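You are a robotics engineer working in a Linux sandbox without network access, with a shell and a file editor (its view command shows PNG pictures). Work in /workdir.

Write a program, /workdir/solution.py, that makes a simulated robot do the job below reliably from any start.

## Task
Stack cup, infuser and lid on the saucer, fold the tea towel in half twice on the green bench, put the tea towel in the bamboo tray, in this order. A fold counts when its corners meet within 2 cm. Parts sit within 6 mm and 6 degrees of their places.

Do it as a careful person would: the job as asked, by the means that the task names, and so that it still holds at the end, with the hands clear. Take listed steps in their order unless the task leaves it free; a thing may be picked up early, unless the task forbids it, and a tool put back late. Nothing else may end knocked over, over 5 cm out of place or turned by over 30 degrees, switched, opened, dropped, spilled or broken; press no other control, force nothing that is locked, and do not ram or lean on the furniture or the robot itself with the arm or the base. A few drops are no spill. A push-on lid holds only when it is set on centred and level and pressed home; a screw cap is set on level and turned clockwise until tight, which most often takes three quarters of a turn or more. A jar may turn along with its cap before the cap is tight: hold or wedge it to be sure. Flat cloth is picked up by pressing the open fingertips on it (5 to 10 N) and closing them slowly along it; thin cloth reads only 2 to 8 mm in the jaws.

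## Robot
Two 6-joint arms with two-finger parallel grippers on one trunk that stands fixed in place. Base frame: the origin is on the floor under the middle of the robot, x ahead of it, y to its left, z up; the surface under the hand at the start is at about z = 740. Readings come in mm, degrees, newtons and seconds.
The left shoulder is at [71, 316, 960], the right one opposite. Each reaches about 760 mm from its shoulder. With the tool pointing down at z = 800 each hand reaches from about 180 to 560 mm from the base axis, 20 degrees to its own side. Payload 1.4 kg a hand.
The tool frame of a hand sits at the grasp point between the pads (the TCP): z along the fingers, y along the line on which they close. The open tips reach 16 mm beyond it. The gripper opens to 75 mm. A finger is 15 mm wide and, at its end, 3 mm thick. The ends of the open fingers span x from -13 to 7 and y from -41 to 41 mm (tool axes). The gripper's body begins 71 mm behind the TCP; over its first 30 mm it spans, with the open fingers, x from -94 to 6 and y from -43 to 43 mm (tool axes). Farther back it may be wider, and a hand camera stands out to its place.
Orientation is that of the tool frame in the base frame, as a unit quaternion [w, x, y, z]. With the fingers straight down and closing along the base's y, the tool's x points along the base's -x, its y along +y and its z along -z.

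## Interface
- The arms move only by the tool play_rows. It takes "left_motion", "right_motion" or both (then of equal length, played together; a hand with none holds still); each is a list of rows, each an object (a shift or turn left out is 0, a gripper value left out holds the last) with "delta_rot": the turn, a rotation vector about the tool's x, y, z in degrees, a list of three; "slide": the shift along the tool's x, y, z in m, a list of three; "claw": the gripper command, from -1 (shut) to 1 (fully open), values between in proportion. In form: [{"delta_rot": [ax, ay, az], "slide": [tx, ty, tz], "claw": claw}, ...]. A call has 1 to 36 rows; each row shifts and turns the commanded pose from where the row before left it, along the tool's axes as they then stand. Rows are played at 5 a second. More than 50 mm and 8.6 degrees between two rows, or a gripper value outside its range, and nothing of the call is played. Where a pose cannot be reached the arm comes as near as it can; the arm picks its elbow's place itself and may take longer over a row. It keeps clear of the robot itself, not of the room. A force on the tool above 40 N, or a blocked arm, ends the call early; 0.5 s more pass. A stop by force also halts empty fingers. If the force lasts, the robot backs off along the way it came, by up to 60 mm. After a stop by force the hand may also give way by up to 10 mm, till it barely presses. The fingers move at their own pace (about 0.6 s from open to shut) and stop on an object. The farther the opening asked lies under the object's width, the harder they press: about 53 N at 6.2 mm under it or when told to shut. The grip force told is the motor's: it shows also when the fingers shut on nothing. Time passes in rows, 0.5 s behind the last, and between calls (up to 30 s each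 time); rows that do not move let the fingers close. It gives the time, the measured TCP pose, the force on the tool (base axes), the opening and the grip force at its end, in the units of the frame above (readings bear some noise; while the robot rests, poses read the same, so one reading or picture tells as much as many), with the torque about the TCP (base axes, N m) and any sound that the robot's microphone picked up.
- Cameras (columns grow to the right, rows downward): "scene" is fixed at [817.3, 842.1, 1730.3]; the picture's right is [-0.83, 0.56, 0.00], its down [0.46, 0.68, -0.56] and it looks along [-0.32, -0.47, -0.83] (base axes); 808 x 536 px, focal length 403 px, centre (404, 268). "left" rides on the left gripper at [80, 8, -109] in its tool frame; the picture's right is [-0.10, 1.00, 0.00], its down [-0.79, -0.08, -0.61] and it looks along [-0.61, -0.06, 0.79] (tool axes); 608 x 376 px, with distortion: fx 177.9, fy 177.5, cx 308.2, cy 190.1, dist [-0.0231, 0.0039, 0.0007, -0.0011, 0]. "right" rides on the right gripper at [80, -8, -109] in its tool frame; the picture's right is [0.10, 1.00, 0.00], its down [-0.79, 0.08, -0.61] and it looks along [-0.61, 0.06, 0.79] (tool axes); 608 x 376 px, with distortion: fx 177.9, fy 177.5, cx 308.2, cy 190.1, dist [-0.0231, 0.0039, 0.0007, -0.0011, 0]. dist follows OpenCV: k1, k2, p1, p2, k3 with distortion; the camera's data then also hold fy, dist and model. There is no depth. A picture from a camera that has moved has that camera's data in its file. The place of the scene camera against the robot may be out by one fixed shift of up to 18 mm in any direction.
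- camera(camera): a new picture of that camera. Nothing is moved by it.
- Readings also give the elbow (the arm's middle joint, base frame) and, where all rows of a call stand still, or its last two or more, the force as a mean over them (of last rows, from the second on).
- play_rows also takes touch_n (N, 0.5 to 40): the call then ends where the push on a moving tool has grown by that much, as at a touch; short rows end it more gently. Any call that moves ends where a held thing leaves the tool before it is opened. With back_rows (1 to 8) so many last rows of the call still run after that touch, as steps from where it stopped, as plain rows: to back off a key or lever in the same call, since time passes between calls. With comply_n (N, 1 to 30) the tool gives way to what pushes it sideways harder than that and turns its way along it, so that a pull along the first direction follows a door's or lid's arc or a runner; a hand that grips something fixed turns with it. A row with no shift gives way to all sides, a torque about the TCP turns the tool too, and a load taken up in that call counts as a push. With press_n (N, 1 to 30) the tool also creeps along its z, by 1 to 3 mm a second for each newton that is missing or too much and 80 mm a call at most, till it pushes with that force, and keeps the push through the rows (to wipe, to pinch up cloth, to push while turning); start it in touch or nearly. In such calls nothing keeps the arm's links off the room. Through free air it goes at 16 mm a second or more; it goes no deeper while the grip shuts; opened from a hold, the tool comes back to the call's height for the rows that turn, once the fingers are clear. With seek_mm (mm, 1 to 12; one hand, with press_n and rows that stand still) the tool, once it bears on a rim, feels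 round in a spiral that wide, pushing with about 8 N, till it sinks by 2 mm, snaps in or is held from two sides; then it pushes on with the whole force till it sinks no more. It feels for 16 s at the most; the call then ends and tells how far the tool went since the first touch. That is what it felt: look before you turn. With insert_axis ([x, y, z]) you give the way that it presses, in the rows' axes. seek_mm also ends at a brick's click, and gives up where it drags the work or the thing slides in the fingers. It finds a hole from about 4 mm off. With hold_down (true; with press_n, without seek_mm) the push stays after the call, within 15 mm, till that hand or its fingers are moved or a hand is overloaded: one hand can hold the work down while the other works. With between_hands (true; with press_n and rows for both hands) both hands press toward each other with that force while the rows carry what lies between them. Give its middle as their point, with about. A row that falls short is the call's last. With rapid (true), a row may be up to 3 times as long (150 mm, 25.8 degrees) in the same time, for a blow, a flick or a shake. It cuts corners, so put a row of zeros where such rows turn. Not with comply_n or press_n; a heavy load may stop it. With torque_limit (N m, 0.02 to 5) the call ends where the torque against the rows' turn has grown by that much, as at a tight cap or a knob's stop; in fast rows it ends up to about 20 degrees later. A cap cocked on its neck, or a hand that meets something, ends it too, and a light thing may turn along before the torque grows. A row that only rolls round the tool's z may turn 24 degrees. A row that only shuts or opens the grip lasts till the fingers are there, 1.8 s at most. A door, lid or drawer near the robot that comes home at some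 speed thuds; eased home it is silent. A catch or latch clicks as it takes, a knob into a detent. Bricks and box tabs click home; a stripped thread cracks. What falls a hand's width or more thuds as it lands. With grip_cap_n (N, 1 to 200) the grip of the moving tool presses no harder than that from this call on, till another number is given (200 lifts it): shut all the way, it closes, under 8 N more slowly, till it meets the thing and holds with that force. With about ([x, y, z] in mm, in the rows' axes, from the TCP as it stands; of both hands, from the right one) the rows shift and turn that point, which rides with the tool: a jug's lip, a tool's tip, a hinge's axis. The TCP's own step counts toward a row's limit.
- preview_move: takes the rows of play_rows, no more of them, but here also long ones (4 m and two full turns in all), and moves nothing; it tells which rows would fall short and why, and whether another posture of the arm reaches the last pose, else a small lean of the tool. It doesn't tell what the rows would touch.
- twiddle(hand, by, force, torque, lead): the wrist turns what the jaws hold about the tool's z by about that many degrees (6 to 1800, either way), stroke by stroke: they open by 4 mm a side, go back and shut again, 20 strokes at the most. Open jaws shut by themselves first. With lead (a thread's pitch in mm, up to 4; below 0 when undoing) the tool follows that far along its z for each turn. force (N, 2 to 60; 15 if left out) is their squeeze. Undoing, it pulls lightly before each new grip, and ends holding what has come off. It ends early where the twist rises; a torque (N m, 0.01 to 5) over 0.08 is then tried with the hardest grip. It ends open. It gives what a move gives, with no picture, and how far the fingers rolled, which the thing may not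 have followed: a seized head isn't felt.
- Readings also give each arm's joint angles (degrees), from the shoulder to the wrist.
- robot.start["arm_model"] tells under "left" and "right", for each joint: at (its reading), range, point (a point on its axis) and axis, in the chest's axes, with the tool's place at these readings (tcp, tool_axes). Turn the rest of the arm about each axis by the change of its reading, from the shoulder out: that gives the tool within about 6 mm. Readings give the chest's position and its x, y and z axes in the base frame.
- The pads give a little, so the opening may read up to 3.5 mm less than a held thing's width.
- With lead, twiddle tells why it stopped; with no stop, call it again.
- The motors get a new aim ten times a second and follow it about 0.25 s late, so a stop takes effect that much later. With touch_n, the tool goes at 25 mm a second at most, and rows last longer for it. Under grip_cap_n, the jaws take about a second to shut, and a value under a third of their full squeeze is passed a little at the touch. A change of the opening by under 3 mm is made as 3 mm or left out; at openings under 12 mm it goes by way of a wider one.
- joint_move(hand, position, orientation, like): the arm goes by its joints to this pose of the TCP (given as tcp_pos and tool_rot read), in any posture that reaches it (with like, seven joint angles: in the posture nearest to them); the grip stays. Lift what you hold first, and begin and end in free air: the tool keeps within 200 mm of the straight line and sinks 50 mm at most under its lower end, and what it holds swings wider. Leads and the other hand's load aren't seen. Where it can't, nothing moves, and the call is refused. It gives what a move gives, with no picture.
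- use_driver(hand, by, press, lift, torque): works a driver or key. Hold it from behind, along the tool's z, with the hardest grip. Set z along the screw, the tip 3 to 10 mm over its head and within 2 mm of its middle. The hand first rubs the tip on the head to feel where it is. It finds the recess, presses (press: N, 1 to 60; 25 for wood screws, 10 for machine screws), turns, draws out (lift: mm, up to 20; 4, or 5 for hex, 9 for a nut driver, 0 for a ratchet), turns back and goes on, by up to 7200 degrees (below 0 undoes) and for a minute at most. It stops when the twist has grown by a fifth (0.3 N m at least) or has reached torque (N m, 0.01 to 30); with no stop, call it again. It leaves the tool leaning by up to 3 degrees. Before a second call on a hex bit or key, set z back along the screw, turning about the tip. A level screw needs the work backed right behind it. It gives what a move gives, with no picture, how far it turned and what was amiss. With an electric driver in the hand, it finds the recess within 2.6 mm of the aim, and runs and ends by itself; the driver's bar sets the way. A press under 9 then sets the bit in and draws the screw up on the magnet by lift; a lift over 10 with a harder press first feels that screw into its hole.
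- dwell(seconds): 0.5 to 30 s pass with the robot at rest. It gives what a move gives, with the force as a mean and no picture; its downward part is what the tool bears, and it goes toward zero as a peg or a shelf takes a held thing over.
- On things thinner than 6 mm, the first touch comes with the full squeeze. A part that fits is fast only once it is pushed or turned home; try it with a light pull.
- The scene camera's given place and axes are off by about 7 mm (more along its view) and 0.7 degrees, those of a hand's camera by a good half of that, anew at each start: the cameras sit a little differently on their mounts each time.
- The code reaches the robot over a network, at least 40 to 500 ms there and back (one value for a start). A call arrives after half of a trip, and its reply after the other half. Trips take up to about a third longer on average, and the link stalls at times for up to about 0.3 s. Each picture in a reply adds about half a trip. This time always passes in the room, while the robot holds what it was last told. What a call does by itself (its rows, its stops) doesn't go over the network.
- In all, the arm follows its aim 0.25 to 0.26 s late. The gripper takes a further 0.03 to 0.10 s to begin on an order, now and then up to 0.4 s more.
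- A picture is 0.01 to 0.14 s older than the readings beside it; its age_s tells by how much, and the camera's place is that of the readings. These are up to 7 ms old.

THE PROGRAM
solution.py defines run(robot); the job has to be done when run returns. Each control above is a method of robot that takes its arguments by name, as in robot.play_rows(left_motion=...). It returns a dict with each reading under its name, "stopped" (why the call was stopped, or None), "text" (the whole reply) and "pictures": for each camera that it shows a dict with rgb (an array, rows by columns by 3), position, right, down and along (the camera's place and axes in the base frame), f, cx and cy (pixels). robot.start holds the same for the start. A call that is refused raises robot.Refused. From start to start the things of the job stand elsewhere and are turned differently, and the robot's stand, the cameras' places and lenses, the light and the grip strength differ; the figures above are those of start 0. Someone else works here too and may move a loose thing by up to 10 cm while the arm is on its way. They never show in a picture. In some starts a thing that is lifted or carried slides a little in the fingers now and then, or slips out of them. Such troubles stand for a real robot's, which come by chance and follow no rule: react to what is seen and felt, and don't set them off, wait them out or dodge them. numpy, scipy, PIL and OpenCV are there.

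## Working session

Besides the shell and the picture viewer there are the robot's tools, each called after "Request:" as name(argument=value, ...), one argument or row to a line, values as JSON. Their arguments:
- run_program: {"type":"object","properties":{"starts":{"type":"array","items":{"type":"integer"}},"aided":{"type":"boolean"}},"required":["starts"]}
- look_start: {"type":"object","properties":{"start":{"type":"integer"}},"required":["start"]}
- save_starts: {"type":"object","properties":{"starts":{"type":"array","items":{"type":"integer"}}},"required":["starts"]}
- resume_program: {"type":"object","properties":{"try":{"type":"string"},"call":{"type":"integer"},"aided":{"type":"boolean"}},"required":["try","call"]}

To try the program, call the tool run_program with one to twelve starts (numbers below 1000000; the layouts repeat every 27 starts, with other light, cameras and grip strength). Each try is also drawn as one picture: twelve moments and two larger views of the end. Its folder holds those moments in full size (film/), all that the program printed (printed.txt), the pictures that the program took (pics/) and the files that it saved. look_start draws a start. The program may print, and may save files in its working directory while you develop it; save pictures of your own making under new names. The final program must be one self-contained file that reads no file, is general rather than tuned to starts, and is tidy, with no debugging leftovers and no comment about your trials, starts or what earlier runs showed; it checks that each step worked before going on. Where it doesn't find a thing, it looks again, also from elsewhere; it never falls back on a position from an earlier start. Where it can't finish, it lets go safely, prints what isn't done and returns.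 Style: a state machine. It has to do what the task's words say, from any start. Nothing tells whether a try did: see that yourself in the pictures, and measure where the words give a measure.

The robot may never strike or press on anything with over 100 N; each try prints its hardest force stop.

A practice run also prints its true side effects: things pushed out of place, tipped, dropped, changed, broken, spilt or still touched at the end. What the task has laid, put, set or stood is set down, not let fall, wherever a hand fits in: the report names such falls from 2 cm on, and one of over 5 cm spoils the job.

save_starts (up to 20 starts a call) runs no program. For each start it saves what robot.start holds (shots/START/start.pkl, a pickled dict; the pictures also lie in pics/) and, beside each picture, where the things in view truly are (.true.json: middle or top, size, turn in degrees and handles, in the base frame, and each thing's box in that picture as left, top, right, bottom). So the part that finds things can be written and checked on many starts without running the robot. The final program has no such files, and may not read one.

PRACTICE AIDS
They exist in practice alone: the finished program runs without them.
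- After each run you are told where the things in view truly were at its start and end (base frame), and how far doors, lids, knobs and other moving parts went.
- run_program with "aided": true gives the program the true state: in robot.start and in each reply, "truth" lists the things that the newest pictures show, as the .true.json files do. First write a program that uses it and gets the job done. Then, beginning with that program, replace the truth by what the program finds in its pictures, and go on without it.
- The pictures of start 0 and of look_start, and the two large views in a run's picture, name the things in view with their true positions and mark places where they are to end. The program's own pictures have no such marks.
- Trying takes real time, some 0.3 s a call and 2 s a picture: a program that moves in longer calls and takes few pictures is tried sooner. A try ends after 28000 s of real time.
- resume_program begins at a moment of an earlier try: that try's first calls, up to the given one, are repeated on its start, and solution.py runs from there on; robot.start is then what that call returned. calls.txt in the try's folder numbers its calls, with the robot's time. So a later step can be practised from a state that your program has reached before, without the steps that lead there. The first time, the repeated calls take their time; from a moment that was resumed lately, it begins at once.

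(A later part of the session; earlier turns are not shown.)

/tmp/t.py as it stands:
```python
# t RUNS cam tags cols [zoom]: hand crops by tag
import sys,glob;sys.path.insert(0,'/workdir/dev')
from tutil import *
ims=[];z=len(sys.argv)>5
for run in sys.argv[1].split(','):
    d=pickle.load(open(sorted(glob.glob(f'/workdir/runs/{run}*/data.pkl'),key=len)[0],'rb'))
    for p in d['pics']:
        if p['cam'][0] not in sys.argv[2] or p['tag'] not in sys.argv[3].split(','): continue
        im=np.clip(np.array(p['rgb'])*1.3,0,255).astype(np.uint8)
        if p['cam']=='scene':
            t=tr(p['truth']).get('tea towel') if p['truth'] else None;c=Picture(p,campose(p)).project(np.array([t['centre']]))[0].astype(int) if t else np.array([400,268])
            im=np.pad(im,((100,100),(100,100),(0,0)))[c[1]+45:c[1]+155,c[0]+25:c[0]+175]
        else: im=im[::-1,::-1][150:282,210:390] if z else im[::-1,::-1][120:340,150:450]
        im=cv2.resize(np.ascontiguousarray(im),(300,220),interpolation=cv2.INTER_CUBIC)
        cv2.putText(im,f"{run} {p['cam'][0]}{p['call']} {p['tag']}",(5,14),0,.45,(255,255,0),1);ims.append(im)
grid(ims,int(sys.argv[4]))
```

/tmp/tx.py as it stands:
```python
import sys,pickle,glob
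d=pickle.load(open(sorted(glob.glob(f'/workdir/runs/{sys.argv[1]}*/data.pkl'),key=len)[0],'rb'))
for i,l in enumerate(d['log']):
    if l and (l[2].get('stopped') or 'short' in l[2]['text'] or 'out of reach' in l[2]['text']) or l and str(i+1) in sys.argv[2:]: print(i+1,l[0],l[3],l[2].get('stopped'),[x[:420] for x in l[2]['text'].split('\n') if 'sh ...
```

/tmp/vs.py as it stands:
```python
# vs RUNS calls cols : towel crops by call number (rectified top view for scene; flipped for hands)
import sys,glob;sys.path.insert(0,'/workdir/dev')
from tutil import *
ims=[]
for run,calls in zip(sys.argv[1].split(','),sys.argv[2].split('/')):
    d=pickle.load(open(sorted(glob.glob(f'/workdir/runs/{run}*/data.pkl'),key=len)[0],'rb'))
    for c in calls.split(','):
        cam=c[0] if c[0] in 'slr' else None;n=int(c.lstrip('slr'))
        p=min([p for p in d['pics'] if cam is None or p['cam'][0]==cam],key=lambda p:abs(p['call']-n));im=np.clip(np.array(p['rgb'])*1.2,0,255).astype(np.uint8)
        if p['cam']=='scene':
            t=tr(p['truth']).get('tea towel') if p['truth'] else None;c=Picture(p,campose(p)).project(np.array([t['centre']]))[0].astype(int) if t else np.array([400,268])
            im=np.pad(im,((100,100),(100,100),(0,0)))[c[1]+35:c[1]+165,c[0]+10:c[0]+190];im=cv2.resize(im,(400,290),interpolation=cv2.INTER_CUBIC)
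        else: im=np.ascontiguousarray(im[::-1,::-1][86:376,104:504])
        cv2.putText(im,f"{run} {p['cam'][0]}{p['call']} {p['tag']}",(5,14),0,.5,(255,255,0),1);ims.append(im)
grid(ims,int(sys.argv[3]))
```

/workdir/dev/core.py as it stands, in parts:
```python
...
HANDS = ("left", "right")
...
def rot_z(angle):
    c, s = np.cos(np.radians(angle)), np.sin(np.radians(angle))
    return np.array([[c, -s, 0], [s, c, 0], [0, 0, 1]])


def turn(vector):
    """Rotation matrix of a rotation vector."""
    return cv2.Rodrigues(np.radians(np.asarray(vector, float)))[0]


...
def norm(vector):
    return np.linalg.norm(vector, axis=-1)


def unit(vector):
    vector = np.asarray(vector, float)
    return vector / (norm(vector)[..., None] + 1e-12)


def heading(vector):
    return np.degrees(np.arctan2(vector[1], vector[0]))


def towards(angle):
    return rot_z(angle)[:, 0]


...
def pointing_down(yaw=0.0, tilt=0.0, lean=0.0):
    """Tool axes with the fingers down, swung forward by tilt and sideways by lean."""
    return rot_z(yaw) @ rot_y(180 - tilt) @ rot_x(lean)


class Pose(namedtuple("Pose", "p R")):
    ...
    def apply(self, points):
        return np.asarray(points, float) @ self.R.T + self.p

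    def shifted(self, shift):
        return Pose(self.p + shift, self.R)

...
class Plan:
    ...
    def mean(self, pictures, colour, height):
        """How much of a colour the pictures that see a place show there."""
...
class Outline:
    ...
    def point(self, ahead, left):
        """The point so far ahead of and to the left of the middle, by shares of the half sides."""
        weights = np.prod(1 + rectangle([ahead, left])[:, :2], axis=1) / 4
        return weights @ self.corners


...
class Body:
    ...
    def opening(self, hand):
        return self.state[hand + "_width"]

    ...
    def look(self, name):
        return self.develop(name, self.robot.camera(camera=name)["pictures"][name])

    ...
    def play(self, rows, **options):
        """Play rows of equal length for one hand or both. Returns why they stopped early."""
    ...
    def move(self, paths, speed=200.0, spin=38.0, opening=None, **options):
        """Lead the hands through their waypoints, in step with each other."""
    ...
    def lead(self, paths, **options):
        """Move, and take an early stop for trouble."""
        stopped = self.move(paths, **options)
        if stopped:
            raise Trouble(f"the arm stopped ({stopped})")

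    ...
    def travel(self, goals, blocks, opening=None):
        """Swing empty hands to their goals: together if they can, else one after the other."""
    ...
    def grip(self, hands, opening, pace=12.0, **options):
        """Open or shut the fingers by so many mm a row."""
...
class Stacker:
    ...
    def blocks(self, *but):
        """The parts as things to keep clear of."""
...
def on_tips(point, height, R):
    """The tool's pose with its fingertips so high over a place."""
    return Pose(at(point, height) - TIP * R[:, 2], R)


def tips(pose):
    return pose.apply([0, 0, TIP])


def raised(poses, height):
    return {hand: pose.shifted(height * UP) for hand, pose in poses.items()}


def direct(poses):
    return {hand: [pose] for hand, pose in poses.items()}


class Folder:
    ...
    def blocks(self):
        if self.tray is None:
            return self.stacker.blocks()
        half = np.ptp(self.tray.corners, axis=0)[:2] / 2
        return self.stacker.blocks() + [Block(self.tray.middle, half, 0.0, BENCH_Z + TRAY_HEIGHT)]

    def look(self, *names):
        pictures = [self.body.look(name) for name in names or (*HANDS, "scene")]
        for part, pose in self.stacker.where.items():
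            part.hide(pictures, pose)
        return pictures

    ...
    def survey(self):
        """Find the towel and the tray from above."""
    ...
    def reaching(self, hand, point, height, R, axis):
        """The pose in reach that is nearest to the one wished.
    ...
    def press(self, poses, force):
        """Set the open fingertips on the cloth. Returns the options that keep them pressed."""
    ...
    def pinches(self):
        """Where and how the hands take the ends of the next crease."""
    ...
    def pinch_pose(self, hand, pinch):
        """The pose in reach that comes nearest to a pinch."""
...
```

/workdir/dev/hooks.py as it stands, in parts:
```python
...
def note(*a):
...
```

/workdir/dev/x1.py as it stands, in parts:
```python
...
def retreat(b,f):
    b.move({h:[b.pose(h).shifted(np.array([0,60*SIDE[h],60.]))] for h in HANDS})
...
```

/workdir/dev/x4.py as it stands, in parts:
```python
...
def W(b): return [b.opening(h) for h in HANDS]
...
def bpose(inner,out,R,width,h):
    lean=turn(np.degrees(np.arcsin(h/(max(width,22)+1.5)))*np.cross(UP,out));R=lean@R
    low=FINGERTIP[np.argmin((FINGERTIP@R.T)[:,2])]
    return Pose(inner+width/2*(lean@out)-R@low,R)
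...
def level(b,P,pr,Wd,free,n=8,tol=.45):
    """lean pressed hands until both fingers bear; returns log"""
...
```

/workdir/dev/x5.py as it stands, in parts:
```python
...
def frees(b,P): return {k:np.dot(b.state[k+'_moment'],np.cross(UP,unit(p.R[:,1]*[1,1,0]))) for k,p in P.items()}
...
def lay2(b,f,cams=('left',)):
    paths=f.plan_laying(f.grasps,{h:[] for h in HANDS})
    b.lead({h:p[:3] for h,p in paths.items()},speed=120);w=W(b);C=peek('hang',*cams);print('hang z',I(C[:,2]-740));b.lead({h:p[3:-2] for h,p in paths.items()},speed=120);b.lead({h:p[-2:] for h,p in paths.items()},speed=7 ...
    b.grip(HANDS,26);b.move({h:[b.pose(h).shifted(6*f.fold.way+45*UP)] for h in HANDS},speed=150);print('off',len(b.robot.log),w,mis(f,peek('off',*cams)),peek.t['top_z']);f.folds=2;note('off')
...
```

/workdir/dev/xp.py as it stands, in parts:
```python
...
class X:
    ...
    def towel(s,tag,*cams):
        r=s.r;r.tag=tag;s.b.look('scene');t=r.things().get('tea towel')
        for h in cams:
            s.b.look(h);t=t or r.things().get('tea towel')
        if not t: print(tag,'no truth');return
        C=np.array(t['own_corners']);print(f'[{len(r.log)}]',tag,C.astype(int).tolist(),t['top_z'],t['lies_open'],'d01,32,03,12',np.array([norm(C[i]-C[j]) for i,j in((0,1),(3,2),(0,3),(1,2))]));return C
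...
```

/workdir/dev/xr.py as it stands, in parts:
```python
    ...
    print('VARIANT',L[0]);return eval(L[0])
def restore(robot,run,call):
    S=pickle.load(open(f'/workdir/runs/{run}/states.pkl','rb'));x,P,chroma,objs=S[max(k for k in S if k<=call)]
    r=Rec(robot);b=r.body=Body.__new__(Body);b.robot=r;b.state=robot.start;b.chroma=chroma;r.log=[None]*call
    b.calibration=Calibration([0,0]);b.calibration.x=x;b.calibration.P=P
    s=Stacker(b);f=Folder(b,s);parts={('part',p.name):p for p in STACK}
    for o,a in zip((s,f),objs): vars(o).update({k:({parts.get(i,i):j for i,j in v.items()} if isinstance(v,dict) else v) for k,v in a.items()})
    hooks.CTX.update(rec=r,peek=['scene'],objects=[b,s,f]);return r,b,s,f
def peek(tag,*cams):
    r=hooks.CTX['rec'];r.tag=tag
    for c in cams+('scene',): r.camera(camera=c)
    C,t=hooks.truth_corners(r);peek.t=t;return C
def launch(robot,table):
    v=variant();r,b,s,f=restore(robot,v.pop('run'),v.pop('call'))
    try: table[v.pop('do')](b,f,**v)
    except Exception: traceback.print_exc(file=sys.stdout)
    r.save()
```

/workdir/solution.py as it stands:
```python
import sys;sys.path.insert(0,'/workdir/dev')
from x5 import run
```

```bash
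cd /workdir; cat > dev/x6.py <<'E'
from x5 import *
def run(robot): launch(robot,globals())
def half(C): return f"near{I(C[0]-C[3])} far{I(C[1]-C[2])}"
def f1(b,f,dy=17.6,spine=-130,trail=(20,6),ease=None,rel=26,run_=0):
    f.folds=0;core.SPINE_Y=spine;core.FOLDS=(core.FOLDS[0]._replace(trail=dict(zip(HANDS,trail))),core.FOLDS[1])
    pin={h:p._replace(left=2*dy/f.size[1]) for h,p in f.pinches().items()};P={h:f.pinch_pose(h,pin[h]) for h in HANDS}
    for h,p in zip(HANDS,f.look(*HANDS)): P[h]=on_tips(f.towel.fit([p],'cloth',1.0,4.0).point(*pin[h][:2]),0,P[h].R)
    pr=f.press(P,7);b.grip(HANDS,0,10,**pr);f.grasps={h:on_tips(tips(b.pose(h)),0,P[h].R) for h in HANDS};note('pinched')
    size=f.size;f.size=size+[0,2*dy];f.lay();f.size=size;print('laid',len(b.robot.log),half(peek('laid')))
    retreat(b,f);f.survey();print('surveyed',len(b.robot.log));note('surveyed')
def jaw(b,f,goal=9,F=10,inset=7,tilt=0,bal=1,rounds=1,cams=('left',),most=22,ahead=0):
    h='left'
    for _ in range(rounds):
        C=peek('before');a=unit(C[1]-C[0]);Y=np.cross(UP,a);mix=lambda i,j:(C[i]+C[j])/2+ahead*(C[j]-C[i])/2
        B,T=at(mix(0,1),0),at(mix(3,2),0);d=B-T-goal*Y;D=min(norm(d),most);out=unit(d)
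        if norm(d)<3: break
        inner=T-inset*Y;W0=D+inset/(out@Y)+6;outer=inner+W0*out;R=pointing_down(heading(out)-90,tilt)
        Q=lambda w,hh:bpose(outer+UP,-out,R,w,-hh)
        if norm(b.pose(h).p-Q(W0,.85).p)>100: b.travel({h:Q(W0,.85).shifted(50*UP)},f.blocks(),W0)
        else: b.move({h:[Q(W0,.85).shifted(30*UP)]},opening=W0)
        P={h:Q(W0,.85)};free=frees(b,P);pr=f.press(P,F);lg=level(b,P,pr,W0,free,8 if bal else 1,.45 if bal else 9);peek('pressed',*cams)
        ws=np.linspace(W0,W0-D,7);ps=[Q(w,.85) for w in ws];st=b.play({h:list(map(row,ps,ps[1:],ws[1:]))+[{}]*2},**pr);C2=peek('shifted',*cams)
        print(len(b.robot.log),half(C),'d',I(d),'W',round(W0),b.opening(h),lg,st or '','->',half(C2),'bottom moved',I((C2-C)[[0,1],:2]))
        b.move({h:[b.pose(h).shifted(30*UP)]},speed=80)
    print('after',len(b.robot.log),half(peek('after',*cams)),peek.t['top_z']);note('after')
def e3(b,f,edge=4,ins=13,F=8,tilt=28,rtilt=22,cams=('left',),lay=True,pace=10,way=1,trail=30):
    f.folds=1;core.FOLDS=(core.FOLDS[0],Fold(towards(0 if way>0 else 180),F,dict(left=trail,right=trail)))
    C0=peek('before');o=f.towel=f.towel.fit(f.look(),'cloth',1.0,10.0);Y=np.cross(UP,o.ahead);a=unit(C0[1]-C0[0])
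    B=at(C0[[0,1]].mean(0),0);wd=o.widths.mean()
    def pose(corner,yaw,tilt):
        R=pointing_down(yaw,tilt);return Pose(corner-R@FINGERTIP[0],R)
    P={'left':pose(B-edge*Y,heading(a)-90,tilt),'right':pose(o.point(0,-1)+(ins-7)*Y,o.yaw+90,rtilt)}
    b.travel(raised(P,50),f.blocks(),48);peek('hover',*cams);pr=f.press(P,F);peek('pressed',*cams);print('corner in',round((B-b.pose('left').apply(FINGERTIP[0]))@Y,1))
    b.grip(HANDS,0,pace,**pr);C=peek('pinched',*cams)
    print(len(b.robot.log),half(C0),'w',W(b),'moved bottom',I((C-C0)[[0,1],:2]),'top',I((C-C0)[[3,2],:2]))
    f.grasps={h:on_tips(tips(b.pose(h)),0,P[h].R) for h in HANDS};note('pinched')
    if lay: lay2(b,f,cams)
def seq(b,f,steps):
    for name,k in steps: globals()[name](b,f,**k)
E
printf "import sys;sys.path.insert(0,'/workdir/dev')\nfrom x6 import run\n" > solution.py
cat > dev/queue.txt <<'E'
dict(run='070_start17',call=32,do='seq',steps=[('f1',{}),('jaw',dict(rounds=3)),('e3',{})])
E
```

```text
(no output)
```

Request:
resume_program(
  try="070_start17",
  call=32,
  aided=true,
)

```text
start 17: the program ran to its end; ended at 145 s after 101 calls; force stops 0; side effects: none; picture: runs/091_start17/film.png
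truly, at the start (base frame, mm): saucer middle [460.0, 343.0, 748.0], turned -80.0 degrees; infuser cup middle [242.0, 377.0, 776.0], turned 62.0 degrees; steel infuser middle [599.0, 383.0, 769.0], turned 141.0 degrees; cup lid middle [731.0, 358.0, 755.0], turned 56.0 degrees; tea towel middle [378.0, -3.0, 741.0], its own corners [[230.0, -234.0, 741.0], [540.0, -228.0, 741.0], [529.0, 230.0, 741.0], [215.0, 221.0, 743.0]], 99% lying open; green bench top [545.0, 0.0, 740.0], turned -90.0 degrees; linen tray top [395.0, -370.0, 745.0], turned -90.0 degrees; bamboo tray middle [395.0, -370.0, 755.0], turned -90.0 degrees
truly, at the end (base frame, mm): saucer middle [460.0, 343.0, 748.0], turned -80.0 degrees; infuser cup middle [242.0, 377.0, 776.0], turned 62.0 degrees; steel infuser middle [599.0, 383.0, 769.0], turned 141.0 degrees; cup lid middle [731.0, 358.0, 755.0], turned 56.0 degrees; tea towel middle [380.0, 69.0, 754.0], its own corners [[371.0, 193.0, 741.0], [362.0, 173.0, 741.0], [360.0, 159.0, 749.0], [345.0, 176.0, 750.0]], 24% lying open; green bench top [545.0, 0.0, 740.0], turned -90.0 degrees; linen tray top [395.0, -370.0, 745.0], turned -90.0 degrees; bamboo tray middle [395.0, -370.0, 755.0], turned -90.0 degrees
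VARIANT dict(run='070_start17',call=32,do='seq',steps=[('f1',{}),('jaw',dict(rounds=3)),('e3',{})])
laid 49 near[-7,28,-4] far[-10,39,-2]
surveyed 56
71 near[-7,28,-4] far[-10,39,-2] d [-8,24,0] W 35 13.2 -0.5 0.1 h -0.5  -> near[-1,29,-4] far[-9,34,-1] bottom moved [[1,4],[-5,10]]
85 near[-1,28,-4] far[-9,34,0] d [-4,22,0] W 35 12.3 0.4 h 0.0  -> near[5,29,-4] far[-13,32,-2] bottom moved [[8,6],[-10,9]]
101 near[5,30,-4] far[-14,31,-2] d [-4,22,0] W 35 12.6 0.6 0.6 -0.3 h 1.0  -> near[4,28,-4] far[-13,29,-2] bottom moved [[-5,2],[-2,6]]
after 102 near[4,28,-4] far[-12,26,-2] 757.0
corner in 5.7
121 near[4,28,-4] far[-12,26,-2] w [2.4, 0.0] moved bottom [[11,7],[-11,2]] top [[7,7],[-8,4]]
hang z [39,33,31,36]
off 131 [2.4, 0.0] outer[15,-17,-1] inner[-9,-20,0] x[26,17,15,0] y[17,-3,-17,0] gap 37 798.0
```

```bash
cd /workdir; python3 /tmp/t.py 091 l pressed,shifted,after,hover,pinched,hang,drag,off 5
```

```text
(no output)
```

View /tmp/a.png

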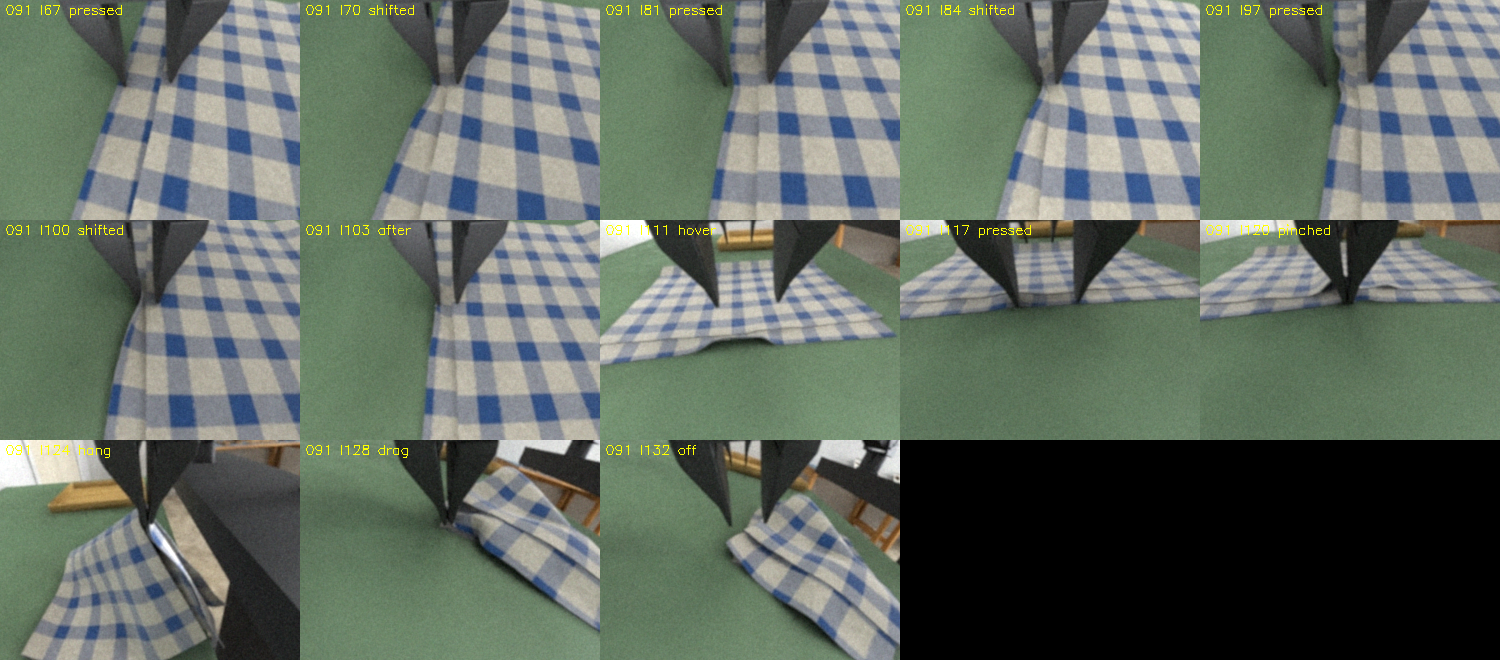

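```bash
cd /workdir
grep -n "pinched\|surveyed" runs/091_start17/notes.txt | cut -c1-80
cat >> dev/x6.py <<'E'
def stations(b,f,pts,spine=-165,trail=(20,6)):
    G=f.grasps;mid=sum(map(tips,G.values()))/2;end=np.array([f.near_hem+f.size[0]/2,spine,0]);way=towards(-90);out=[]
    for s,z,turned,tr in pts:
        spin=rot_z(-turned*f.towel.yaw);axis=spin@rot_z(f.towel.yaw)@np.cross(UP,way);place=mid if s is None else end+s*way;P={}
        for (h,p),t in zip(G.items(),trail):
            off=spin@(tips(p)-mid);P[h]=f.reaching(h,place+off+1.5*unit(off),z,turn(tr*t*axis)@spin@p.R,axis)
        out.append(P)
    return out
def slack(b,f,pts=((-235,258),(-205,228),(-185,215),(-215,200),(-200,185),(-150,150),(-80,95),(-35,40),(-20,8),(-10,8),(0,8),(10,8)),spine=-165,cams=(),speed=100,trail=(20,6),every=True):
    S=stations(b,f,[(None,60,0,0),(None,200,.5,0)]+[(s,z,1,np.clip((200-z)/160,0,1)) for s,z in pts],spine,trail)
    print([[round(np.degrees(np.arcsin(P[h].R[1,2]))) for P in S] for h in HANDS],b.can({h:[P[h] for P in S] for h in HANDS}))
    b.lead({h:[P[h] for P in S[:2]] for h in HANDS},speed=120)
    for (s,z),P in zip(pts,S[2:]):
        b.lead(direct(P),speed=speed)
        if every or z<10:
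            C=peek('step',*cams);print(len(b.robot.log),s,z,'hands',I([spine-tips(b.pose(h))[1] for h in HANDS]),'bottom',I(spine-C[[0,1],1]),I(C[[0,1],2]-740),'top',I(spine-C[[3,2],1]),I(C[[3,2],2]-740),half(C))
    b.grip(HANDS,26);b.move({h:[b.pose(h).shifted(np.array([0,-6,45.]))] for h in HANDS},speed=150);f.folds=1;print('laid',len(b.robot.log),half(peek('laid',*HANDS)),peek.t['top_z']);note('laid')
E
cat > dev/queue.txt <<'E'
dict(run='091_start17',call=43,do='slack',cams=('left',))
E
```

```text
4:[40 43] pinched
10:[56 65] surveyed
16:[121 131] pinched
```

```bash
cd /workdir; sed -i 's/call=43/call=40/' dev/queue.txt
```

```text
(no output)
```

Request:
resume_program(
  try="091_start17",
  call=8,
  aided=true,
)

```text
start 17: the program ran to its end; ended at 26 s after 21 calls; force stops 0; side effects: none; picture: runs/092_start17/film.png
truly, at the start (base frame, mm): saucer middle [460.0, 343.0, 748.0], turned -80.0 degrees; infuser cup middle [242.0, 377.0, 776.0], turned 62.0 degrees; steel infuser middle [599.0, 383.0, 769.0], turned 141.0 degrees; cup lid middle [731.0, 358.0, 755.0], turned 56.0 degrees; tea towel middle [378.0, -3.0, 741.0], its own corners [[230.0, -234.0, 741.0], [540.0, -228.0, 741.0], [529.0, 230.0, 741.0], [215.0, 221.0, 743.0]], 99% lying open; green bench top [545.0, 0.0, 740.0], turned -90.0 degrees; linen tray top [395.0, -370.0, 745.0], turned -90.0 degrees; bamboo tray middle [395.0, -370.0, 755.0], turned -90.0 degrees
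truly, at the end (base frame, mm): saucer middle [460.0, 343.0, 748.0], turned -80.0 degrees; infuser cup middle [242.0, 377.0, 776.0], turned 62.0 degrees; steel infuser middle [599.0, 383.0, 769.0], turned 141.0 degrees; cup lid middle [731.0, 358.0, 755.0], turned 56.0 degrees; tea towel middle [378.0, -3.0, 741.0], its own corners [[230.0, -234.0, 741.0], [540.0, -228.0, 741.0], [529.0, 230.0, 741.0], [215.0, 221.0, 743.0]], 99% lying open; green bench top [545.0, 0.0, 740.0], turned -90.0 degrees; linen tray top [395.0, -370.0, 745.0], turned -90.0 degrees; bamboo tray middle [395.0, -370.0, 755.0], turned -90.0 degrees
VARIANT dict(run='091_start17',call=40,do='slack',cams=('left',))
[[1, 0, 0, 0, 0, 0, 2, 6, 12, 9, 5, 5, 0, 0], [9, 21, 33, 25, 21, 25, 21, 6, 3, 5, 5, 5, 5, 5]] False
45 -235 258 hands [-232,-236] bottom [69,63] [1,1] top [-386,-395] [3,1] near[16,-455,-2] far[12,-458,0]
48 -205 228 hands [-205,-210] bottom [69,63] [1,1] top [-386,-395] [3,1] near[16,-455,-2] far[12,-458,0]
51 -185 215 hands [-185,-185] bottom [69,63] [1,1] top [-386,-395] [3,1] near[16,-455,-2] far[12,-458,0]
54 -215 200 hands [-213,-215] bottom [69,63] [1,1] top [-386,-395] [3,1] near[16,-455,-2] far[12,-458,0]
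57 -200 185 hands [-199,-204] bottom [69,63] [1,1] top [-386,-395] [3,1] near[16,-455,-2] far[12,-458,0]
60 -150 150 hands [-146,-151] bottom [69,63] [1,1] top [-386,-395] [3,1] near[16,-455,-2] far[12,-458,0]
Traceback (most recent call last):
  File "/workdir/dev/xr.py", line 25, in launch
    try: table[v.pop('do')](b,f,**v)
         ~~~~~~~~~~~~~~~~~~^^^^^^^^^
  File "/workdir/dev/x6.py", line 53, in slack
    b.lead(direct(P),speed=speed)
    ~~~~~~^^^^^^^^^^^^^^^^^^^^^^^
  File "/workdir/dev/core.py", line 994, in lead
    raise Trouble(f"the arm stopped ({stopped})")
core.Trouble: the arm stopped (out of reach)
```

```bash
cd /workdir; python3 /tmp/tx.py 092 | cut -c1-300 | tail -4; cat > dev/queue.txt <<'E'
dict(run='091_start17',call=40,do='slack',cams=('left',),spine=-130)
E
```

```text
41 preview_move  None ['left hand would fall short: row 9, 10 (row 9: the arm would meet the other arm; short by 76.0 mm and 6.0 degrees; no clear posture reaches the last pose from here; it does with the tool turned by [-28.0, 0.0, -12.0] degrees about the base axes)']
61 play_rows step None ['left hand out of reach, approached as far as the arm can: row 1 (row 1: the arm would meet the other arm; short by 5.0 mm and 0.0 degrees)']
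```

Request:
resume_program(
  try="091_start17",
  call=40,
  aided=true,
)

```text
start 17: the program ran to its end; ended at 61 s after 21 calls; force stops 0; side effects: tea towel is still touched; picture: runs/093_start17/film.png
truly, at the start (base frame, mm): saucer middle [460.0, 343.0, 748.0], turned -80.0 degrees; infuser cup middle [242.0, 377.0, 776.0], turned 62.0 degrees; steel infuser middle [599.0, 383.0, 769.0], turned 141.0 degrees; cup lid middle [731.0, 358.0, 755.0], turned 56.0 degrees; tea towel middle [378.0, -3.0, 741.0], its own corners [[230.0, -234.0, 741.0], [540.0, -228.0, 741.0], [529.0, 230.0, 741.0], [215.0, 221.0, 743.0]], 99% lying open; green bench top [545.0, 0.0, 740.0], turned -90.0 degrees; linen tray top [395.0, -370.0, 745.0], turned -90.0 degrees; bamboo tray middle [395.0, -370.0, 755.0], turned -90.0 degrees
truly, at the end (base frame, mm): saucer middle [460.0, 343.0, 748.0], turned -80.0 degrees; infuser cup middle [242.0, 377.0, 776.0], turned 62.0 degrees; steel infuser middle [599.0, 383.0, 769.0], turned 141.0 degrees; cup lid middle [731.0, 358.0, 755.0], turned 56.0 degrees; tea towel middle [449.0, 8.0, 774.0], its own corners [[287.0, 77.0, 741.0], [602.0, 89.0, 741.0], [609.0, 98.0, 742.0], [299.0, 73.0, 743.0]], 33% lying open; green bench top [545.0, 0.0, 740.0], turned -90.0 degrees; linen tray top [395.0, -370.0, 745.0], turned -90.0 degrees; bamboo tray middle [395.0, -370.0, 755.0], turned -90.0 degrees
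VARIANT dict(run='091_start17',call=40,do='slack',cams=('left',),spine=-130)
[[1, 0, 0, 0, 0, 0, 2, 6, 12, 18, 14, 14, 9, 9], [9, 21, 41, 33, 25, 29, 26, 14, 3, 5, 5, 5, 5, 5]] False
45 -235 258 hands [-234,-235] bottom [-235,-248] [26,24] top [-242,-256] [57,67] near[-6,-7,-31] far[-10,-8,-43]
48 -205 228 hands [-204,-209] bottom [-202,-223] [1,1] top [-207,-228] [29,39] near[-6,-5,-28] far[-8,-4,-38]
51 -185 215 hands [-183,-186] bottom [-202,-220] [1,1] top [-185,-204] [13,18] near[-5,17,-12] far[-7,17,-17]
54 -215 200 hands [-212,-215] bottom [-201,-224] [1,1] top [-196,-239] [3,8] near[-11,5,-2] far[-7,-15,-7]
57 -200 185 hands [-198,-205] bottom [-203,-222] [1,2] top [-200,-231] [3,1] near[-11,3,-2] far[-6,-8,1]
60 -150 150 hands [-147,-151] bottom [-204,-222] [1,1] top [-202,-232] [3,2] near[-12,2,-2] far[-6,-9,-1]
Traceback (most recent call last):
  File "/workdir/dev/xr.py", line 25, in launch
    try: table[v.pop('do')](b,f,**v)
         ~~~~~~~~~~~~~~~~~~^^^^^^^^^
  File "/workdir/dev/x6.py", line 53, in slack
    b.lead(direct(P),speed=speed)
    ~~~~~~^^^^^^^^^^^^^^^^^^^^^^^
  File "/workdir/dev/core.py", line 994, in lead
    raise Trouble(f"the arm stopped ({stopped})")
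core.Trouble: the arm stopped (out of reach)
```

```bash
cd /workdir; cat > dev/queue.txt <<'E'
dict(run='091_start17',call=40,do='slack',cams=('left',),spine=-110,trail=(8,6))
E
```

```text
(no output)
```

Request:
resume_program(
  try="091_start17",
  call=40,
  aided=true,
)

```text
start 17: the program ran to its end; ended at 75 s after 43 calls; force stops 0; side effects: none; picture: runs/094_start17/film.png
truly, at the start (base frame, mm): saucer middle [460.0, 343.0, 748.0], turned -80.0 degrees; infuser cup middle [242.0, 377.0, 776.0], turned 62.0 degrees; steel infuser middle [599.0, 383.0, 769.0], turned 141.0 degrees; cup lid middle [731.0, 358.0, 755.0], turned 56.0 degrees; tea towel middle [378.0, -3.0, 741.0], its own corners [[230.0, -234.0, 741.0], [540.0, -228.0, 741.0], [529.0, 230.0, 741.0], [215.0, 221.0, 743.0]], 99% lying open; green bench top [545.0, 0.0, 740.0], turned -90.0 degrees; linen tray top [395.0, -370.0, 745.0], turned -90.0 degrees; bamboo tray middle [395.0, -370.0, 755.0], turned -90.0 degrees
truly, at the end (base frame, mm): saucer middle [460.0, 343.0, 748.0], turned -80.0 degrees; infuser cup middle [242.0, 377.0, 776.0], turned 62.0 degrees; steel infuser middle [599.0, 383.0, 769.0], turned 141.0 degrees; cup lid middle [731.0, 358.0, 755.0], turned 56.0 degrees; tea towel middle [446.0, -35.0, 742.0], its own corners [[283.0, 64.0, 741.0], [598.0, 81.0, 741.0], [604.0, 79.0, 741.0], [286.0, 69.0, 742.0]], 49% lying open; green bench top [545.0, 0.0, 740.0], turned -90.0 degrees; linen tray top [395.0, -370.0, 745.0], turned -90.0 degrees; bamboo tray middle [395.0, -370.0, 755.0], turned -90.0 degrees
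VARIANT dict(run='091_start17',call=40,do='slack',cams=('left',),spine=-110,trail=(8,6))
[[1, 0, 0, 0, 0, 0, 1, 2, 5, 7, 7, 7, 7, 7], [9, 21, 41, 33, 29, 33, 30, 18, 3, 5, 5, 5, 5, 5]] True
45 -235 258 hands [-233,-235] bottom [-232,-247] [26,27] top [-242,-258] [58,71] near[-5,-10,-32] far[-10,-11,-44]
48 -205 228 hands [-203,-210] bottom [-197,-231] [1,1] top [-203,-226] [29,42] near[-7,-6,-28] far[-10,6,-41]
51 -185 215 hands [-184,-188] bottom [-201,-228] [1,1] top [-185,-204] [13,17] near[-8,16,-12] far[-9,25,-16]
54 -215 200 hands [-212,-213] bottom [-200,-232] [1,1] top [-199,-224] [3,9] near[-11,1,-2] far[-10,9,-8]
57 -200 185 hands [-200,-204] bottom [-202,-231] [1,1] top [-205,-231] [1,1] near[-8,-3,0] far[-7,1,0]
60 -150 150 hands [-147,-152] bottom [-203,-230] [1,1] top [-206,-229] [1,3] near[-9,-3,0] far[-7,2,-2]
63 -80 95 hands [-77,-81] bottom [-205,-228] [1,1] top [-225,-226] [1,1] near[-4,-20,0] far[-5,2,0]
66 -35 40 hands [-33,-35] bottom [-207,-224] [1,1] top [-222,-222] [1,1] near[-5,-15,0] far[-5,2,0]
69 -20 8 hands [-20,-22] bottom [-207,-223] [1,1] top [-216,-222] [1,2] near[-5,-9,0] far[-7,2,-1]
72 -10 8 hands [-8,-13] bottom [-201,-214] [1,1] top [-205,-213] [2,1] near[-4,-4,-1] far[-6,2,0]
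75 0 8 hands [0,-2] bottom [-192,-203] [1,1] top [-196,-201] [2,1] near[-3,-4,-1] far[-5,3,0]
78 10 8 hands [12,9] bottom [-181,-192] [1,1] top [-185,-191] [2,1] near[-4,-4,-1] far[-6,2,0]
laid 80 near[-3,-5,-1] far[-6,2,0] 759.0
```

```bash
cd /workdir; python3 /tmp/vs.py 094 l44,l50,l53,l59,l62,l65,l68,l71,l74,l77 5
```

```text
(no output)
```

View /tmp/a.png

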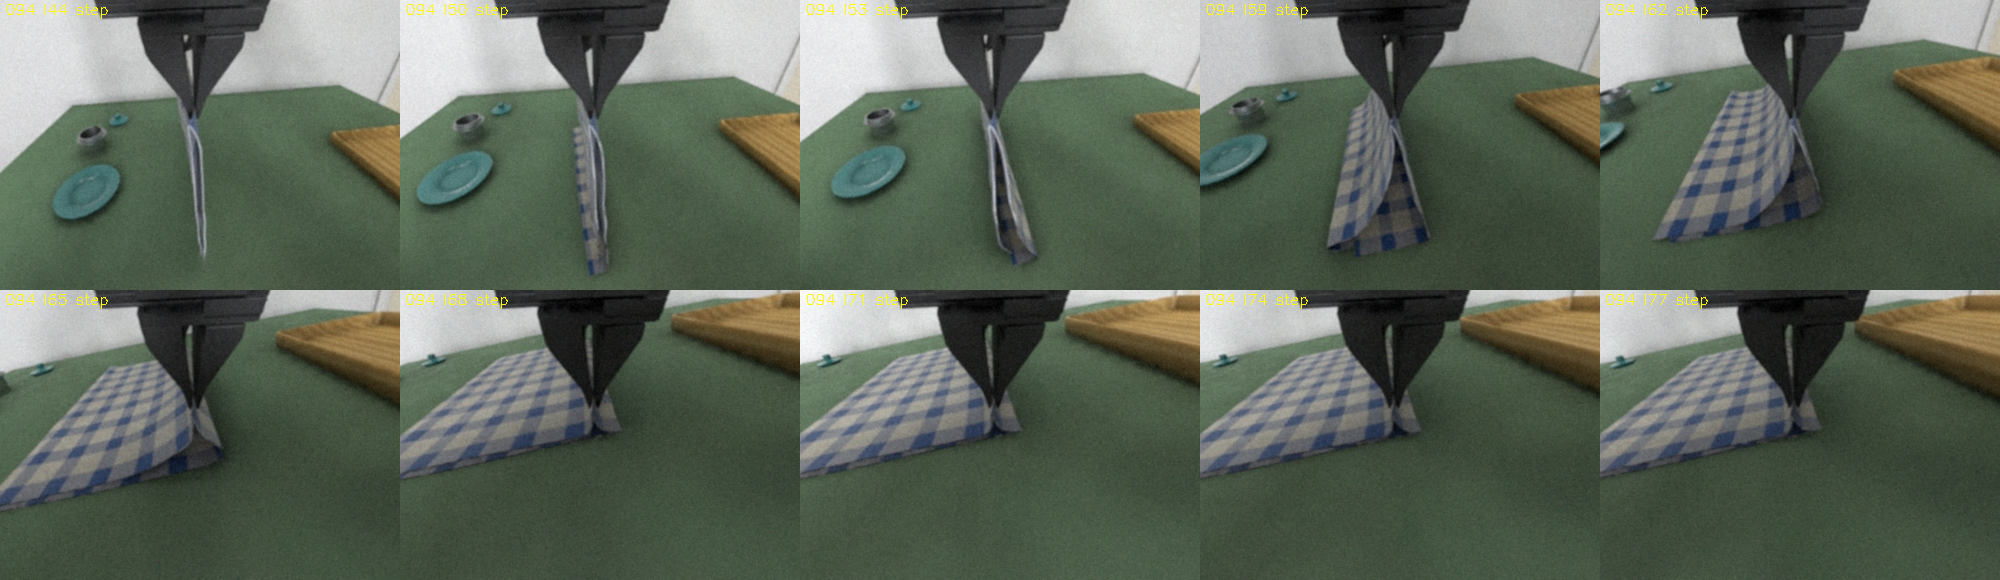

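```bash
cd /workdir
sed -i 's/if every or z<10:/if every or z<30:/' dev/x6.py
cat > dev/queue.txt <<'E'
dict(run='091_start17',call=40,do='slack',cams=('left',),spine=-110,trail=(8,6),pts=((-235,258),(-205,228),(-185,215),(-215,200),(-195,185),(-140,150),(-70,95),(-35,50),(-25,24),(-15,24),(-8,24),(0,24),(7,24)))
E
```

```text
(no output)
```

Request:
resume_program(
  try="091_start17",
  call=40,
  aided=true,
)

```text
start 17: the program ran to its end; ended at 76 s after 46 calls; force stops 0; side effects: none; picture: runs/095_start17/film.png
truly, at the start (base frame, mm): saucer middle [460.0, 343.0, 748.0], turned -80.0 degrees; infuser cup middle [242.0, 377.0, 776.0], turned 62.0 degrees; steel infuser middle [599.0, 383.0, 769.0], turned 141.0 degrees; cup lid middle [731.0, 358.0, 755.0], turned 56.0 degrees; tea towel middle [378.0, -3.0, 741.0], its own corners [[230.0, -234.0, 741.0], [540.0, -228.0, 741.0], [529.0, 230.0, 741.0], [215.0, 221.0, 743.0]], 99% lying open; green bench top [545.0, 0.0, 740.0], turned -90.0 degrees; linen tray top [395.0, -370.0, 745.0], turned -90.0 degrees; bamboo tray middle [395.0, -370.0, 755.0], turned -90.0 degrees
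truly, at the end (base frame, mm): saucer middle [460.0, 343.0, 748.0], turned -80.0 degrees; infuser cup middle [242.0, 377.0, 776.0], turned 62.0 degrees; steel infuser middle [599.0, 383.0, 769.0], turned 141.0 degrees; cup lid middle [731.0, 358.0, 755.0], turned 56.0 degrees; tea towel middle [447.0, -20.0, 742.0], its own corners [[287.0, 96.0, 741.0], [602.0, 103.0, 742.0], [606.0, 81.0, 742.0], [289.0, 76.0, 743.0]], 52% lying open; green bench top [545.0, 0.0, 740.0], turned -90.0 degrees; linen tray top [395.0, -370.0, 745.0], turned -90.0 degrees; bamboo tray middle [395.0, -370.0, 755.0], turned -90.0 degrees
VARIANT dict(run='091_start17',call=40,do='slack',cams=('left',),spine=-110,trail=(8,6),pts=((-235,258),(-205,228),(-185,215),(-215,200),(-195,185),(-140,150),(-70,95),(-35,50),(-25,24),(-15,24),(-8,24),(0,24),(7,24)))
[[1, 0, 0, 0, 0, 0, 1, 2, 5, 7, 7, 7, 7, 7, 7], [9, 21, 41, 33, 29, 33, 30, 14, 3, 5, 5, 5, 5, 5, 5]] True
45 -235 258 hands [-234,-235] bottom [-225,-236] [27,25] top [-232,-252] [58,68] near[-7,-7,-31] far[-10,-16,-43]
48 -205 228 hands [-203,-211] bottom [-202,-222] [1,1] top [-206,-228] [29,42] near[-6,-4,-28] far[-8,-6,-41]
51 -185 215 hands [-184,-187] bottom [-206,-220] [1,1] top [-186,-208] [14,16] near[-7,20,-13] far[-7,13,-15]
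54 -215 200 hands [-213,-213] bottom [-204,-225] [1,1] top [-200,-225] [3,9] near[-10,4,-2] far[-8,0,-8]
57 -195 185 hands [-193,-200] bottom [-206,-223] [1,2] top [-201,-225] [3,1] near[-10,5,-2] far[-4,-1,1]
60 -140 150 hands [-138,-143] bottom [-203,-223] [1,1] top [-213,-229] [1,3] near[-5,-10,0] far[-7,-5,-2]
63 -70 95 hands [-68,-70] bottom [-208,-221] [1,1] top [-218,-223] [1,3] near[-5,-10,0] far[-4,-2,-2]
66 -35 50 hands [-33,-35] bottom [-208,-221] [1,1] top [-218,-223] [1,3] near[-5,-10,0] far[-4,-2,-2]
69 -25 24 hands [-24,-27] bottom [-208,-221] [1,1] top [-217,-222] [1,3] near[-5,-9,0] far[-4,-1,-2]
72 -15 24 hands [-13,-18] bottom [-208,-221] [1,1] top [-207,-215] [3,2] near[-3,1,-2] far[-2,6,-1]
75 -8 24 hands [-7,-9] bottom [-208,-220] [1,2] top [-200,-207] [3,3] near[-3,8,-2] far[-3,13,-1]
78 0 24 hands [2,-2] bottom [-208,-220] [1,2] top [-192,-199] [3,2] near[-4,16,-2] far[-4,21,0]
81 7 24 hands [9,4] bottom [-206,-213] [1,2] top [-186,-191] [3,2] near[-2,20,-2] far[-3,22,0]
laid 83 near[-2,20,-2] far[-4,22,0] 757.0
```

```bash
cd /workdir
cat >> dev/x6.py <<'E'
def rel(b,f):
    b.grip(HANDS,26);b.move({h:[b.pose(h).shifted(np.array([0,-6,45.]))] for h in HANDS},speed=150);f.folds=1;retreat(b,f);f.survey();print('surveyed',len(b.robot.log),half(peek('laid')));note('surveyed')
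E
cat > dev/queue.txt <<'E'
dict(run='091_start17',call=75,do='seq',steps=[('rel',{}),('e3',dict(cams=('left','right')))])
E
sed -i "s/x,P,chroma,objs=S\[max(k for k in S if k<=call)\]/x,P,chroma,objs=S[max(k for k in S if k<=(at_ or call))]/; s/def restore(robot,run,call):/def restore(robot,run,call,at_=None):/; s/restore(robot,v.pop('run'),v.pop('call'))/restore(robot,v.pop('run'),v.pop('call'),v.pop('at',None))/" dev/xr.py; sed -i 's/call=75,/call=75,at=40,/' dev/queue.txt
```

```text
(no output)
```

Request:
resume_program(
  try="095_start17",
  call=75,
  aided=true,
)

```text
start 17: the program ran to its end; ended at 119 s after 46 calls; force stops 0; side effects: none; picture: runs/096_start17/film.png
truly, at the start (base frame, mm): saucer middle [460.0, 343.0, 748.0], turned -80.0 degrees; infuser cup middle [242.0, 377.0, 776.0], turned 62.0 degrees; steel infuser middle [599.0, 383.0, 769.0], turned 141.0 degrees; cup lid middle [731.0, 358.0, 755.0], turned 56.0 degrees; tea towel middle [378.0, -3.0, 741.0], its own corners [[230.0, -234.0, 741.0], [540.0, -228.0, 741.0], [529.0, 230.0, 741.0], [215.0, 221.0, 743.0]], 99% lying open; green bench top [545.0, 0.0, 740.0], turned -90.0 degrees; linen tray top [395.0, -370.0, 745.0], turned -90.0 degrees; bamboo tray middle [395.0, -370.0, 755.0], turned -90.0 degrees
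truly, at the end (base frame, mm): saucer middle [460.0, 343.0, 748.0], turned -80.0 degrees; infuser cup middle [242.0, 377.0, 776.0], turned 62.0 degrees; steel infuser middle [599.0, 383.0, 769.0], turned 141.0 degrees; cup lid middle [731.0, 358.0, 755.0], turned 56.0 degrees; tea towel middle [405.0, -16.0, 746.0], its own corners [[316.0, 92.0, 743.0], [317.0, 83.0, 741.0], [331.0, 79.0, 741.0], [317.0, 82.0, 745.0]], 26% lying open; green bench top [545.0, 0.0, 740.0], turned -90.0 degrees; linen tray top [395.0, -370.0, 745.0], turned -90.0 degrees; bamboo tray middle [395.0, -370.0, 755.0], turned -90.0 degrees
VARIANT dict(run='091_start17',call=75,at=40,do='seq',steps=[('rel',{}),('e3',dict(cams=('left','right')))])
surveyed 83 near[-3,8,-2] far[-3,13,-1]
corner in 5.4
106 near[-3,8,-2] far[-3,13,-1] w [4.8, 2.4] moved bottom [[19,2],[-14,-2]] top [[18,-1],[-13,-2]]
hang z [21,19,22,25]
off 118 [4.8, 2.1] outer[14,-3,-4] inner[1,-9,-2] x[-1,0,14,0] y[10,1,-3,0] gap 20 774.0
```

```bash
cd /workdir; python3 /tmp/t.py 096 lr hover,pressed,pinched,hang,drag,off 6
```

```text
(no output)
```

View /tmp/a.png

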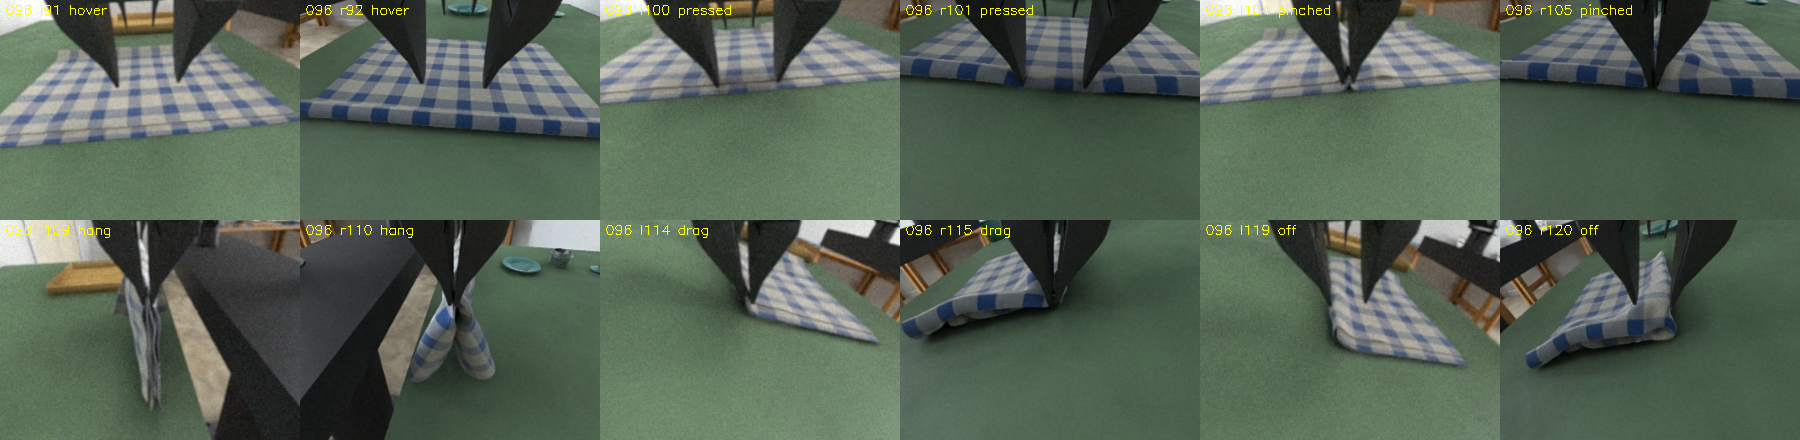

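```bash
cd /workdir
cat >> dev/x6.py <<'E'
def l2(b,f,pts=((72,167,0),(48,135,.2),(120,99,.5),(80,52,.8),(50,26,1),(20,22,1),(0,6,1)),way=1,end=None,trail=30,apart=1.5,cams=(),rel=26,speed=100,show=30,dz=(0,0),skew=0):
    """pts: (run before the end, height, share of trailing lean)"""
    G=f.grasps;mid=sum(map(tips,G.values()))/2;w=towards(0 if way>0 else 180);E=np.array([end or (f.near_hem+40+137 if way>0 else f.near_hem+30),mid[1],0]);S=[]
    for s,z,turned,tr in [(None,60,0,0),(None,125,.5,0)]+[(s,z,1,t) for s,z,t in pts]:
        spin=rot_z(-turned*f.towel.yaw);axis=spin@rot_z(f.towel.yaw)@np.cross(UP,w);place=mid if s is None else E-s*w;P={}
        for (h,p),d in zip(G.items(),dz):
            off=spin@(tips(p)-mid);P[h]=f.reaching(h,place+off+apart*unit(off),z+d*(z<30),turn(tr*trail*axis)@spin@p.R,axis)
        S.append(P)
    print([[round(np.degrees(np.arcsin(-P[h].R[:,2]@w))) for P in S] for h in HANDS]);done=0
    for k,(s,z,t) in enumerate(pts):
        if z<=show or k==0:
            b.lead({h:[P[h] for P in S[done:k+3]] for h in HANDS},speed=speed if z>30 or k and pts[k-1][1]>30 else 70);done=k+3;C=peek('step',*cams);L=tips(b.pose('left'));print(len(b.robot.log),s,z,I(L[2]-740),'x',I((L-C)@w),'y',I(C[:,1]-L[1]),'z',I(C[:,2]-740))
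    b.grip(HANDS,rel);b.move({h:[b.pose(h).shifted(6*w+45*UP)] for h in HANDS},speed=150);print('off',len(b.robot.log),mis(f,peek('off',*HANDS)),peek.t['top_z']);f.folds=2;note('off')
E
cat > dev/queue.txt <<'E'
dict(run='096_start17',call=106,do='l2',pts=((209,167,0),(185,135,.2),(120,99,.5),(75,52,.8),(50,26,1),(35,24,1),(20,22,1),(10,12,1),(0,5,1)))
dict(run='096_start17',call=106,do='l2',way=-1,trail=40,pts=((209,167,0),(185,135,.1),(120,99,.4),(75,52,.8),(50,26,1),(35,24,1),(20,22,1),(10,12,1),(0,5,1)))
E
```

```text
(no output)
```

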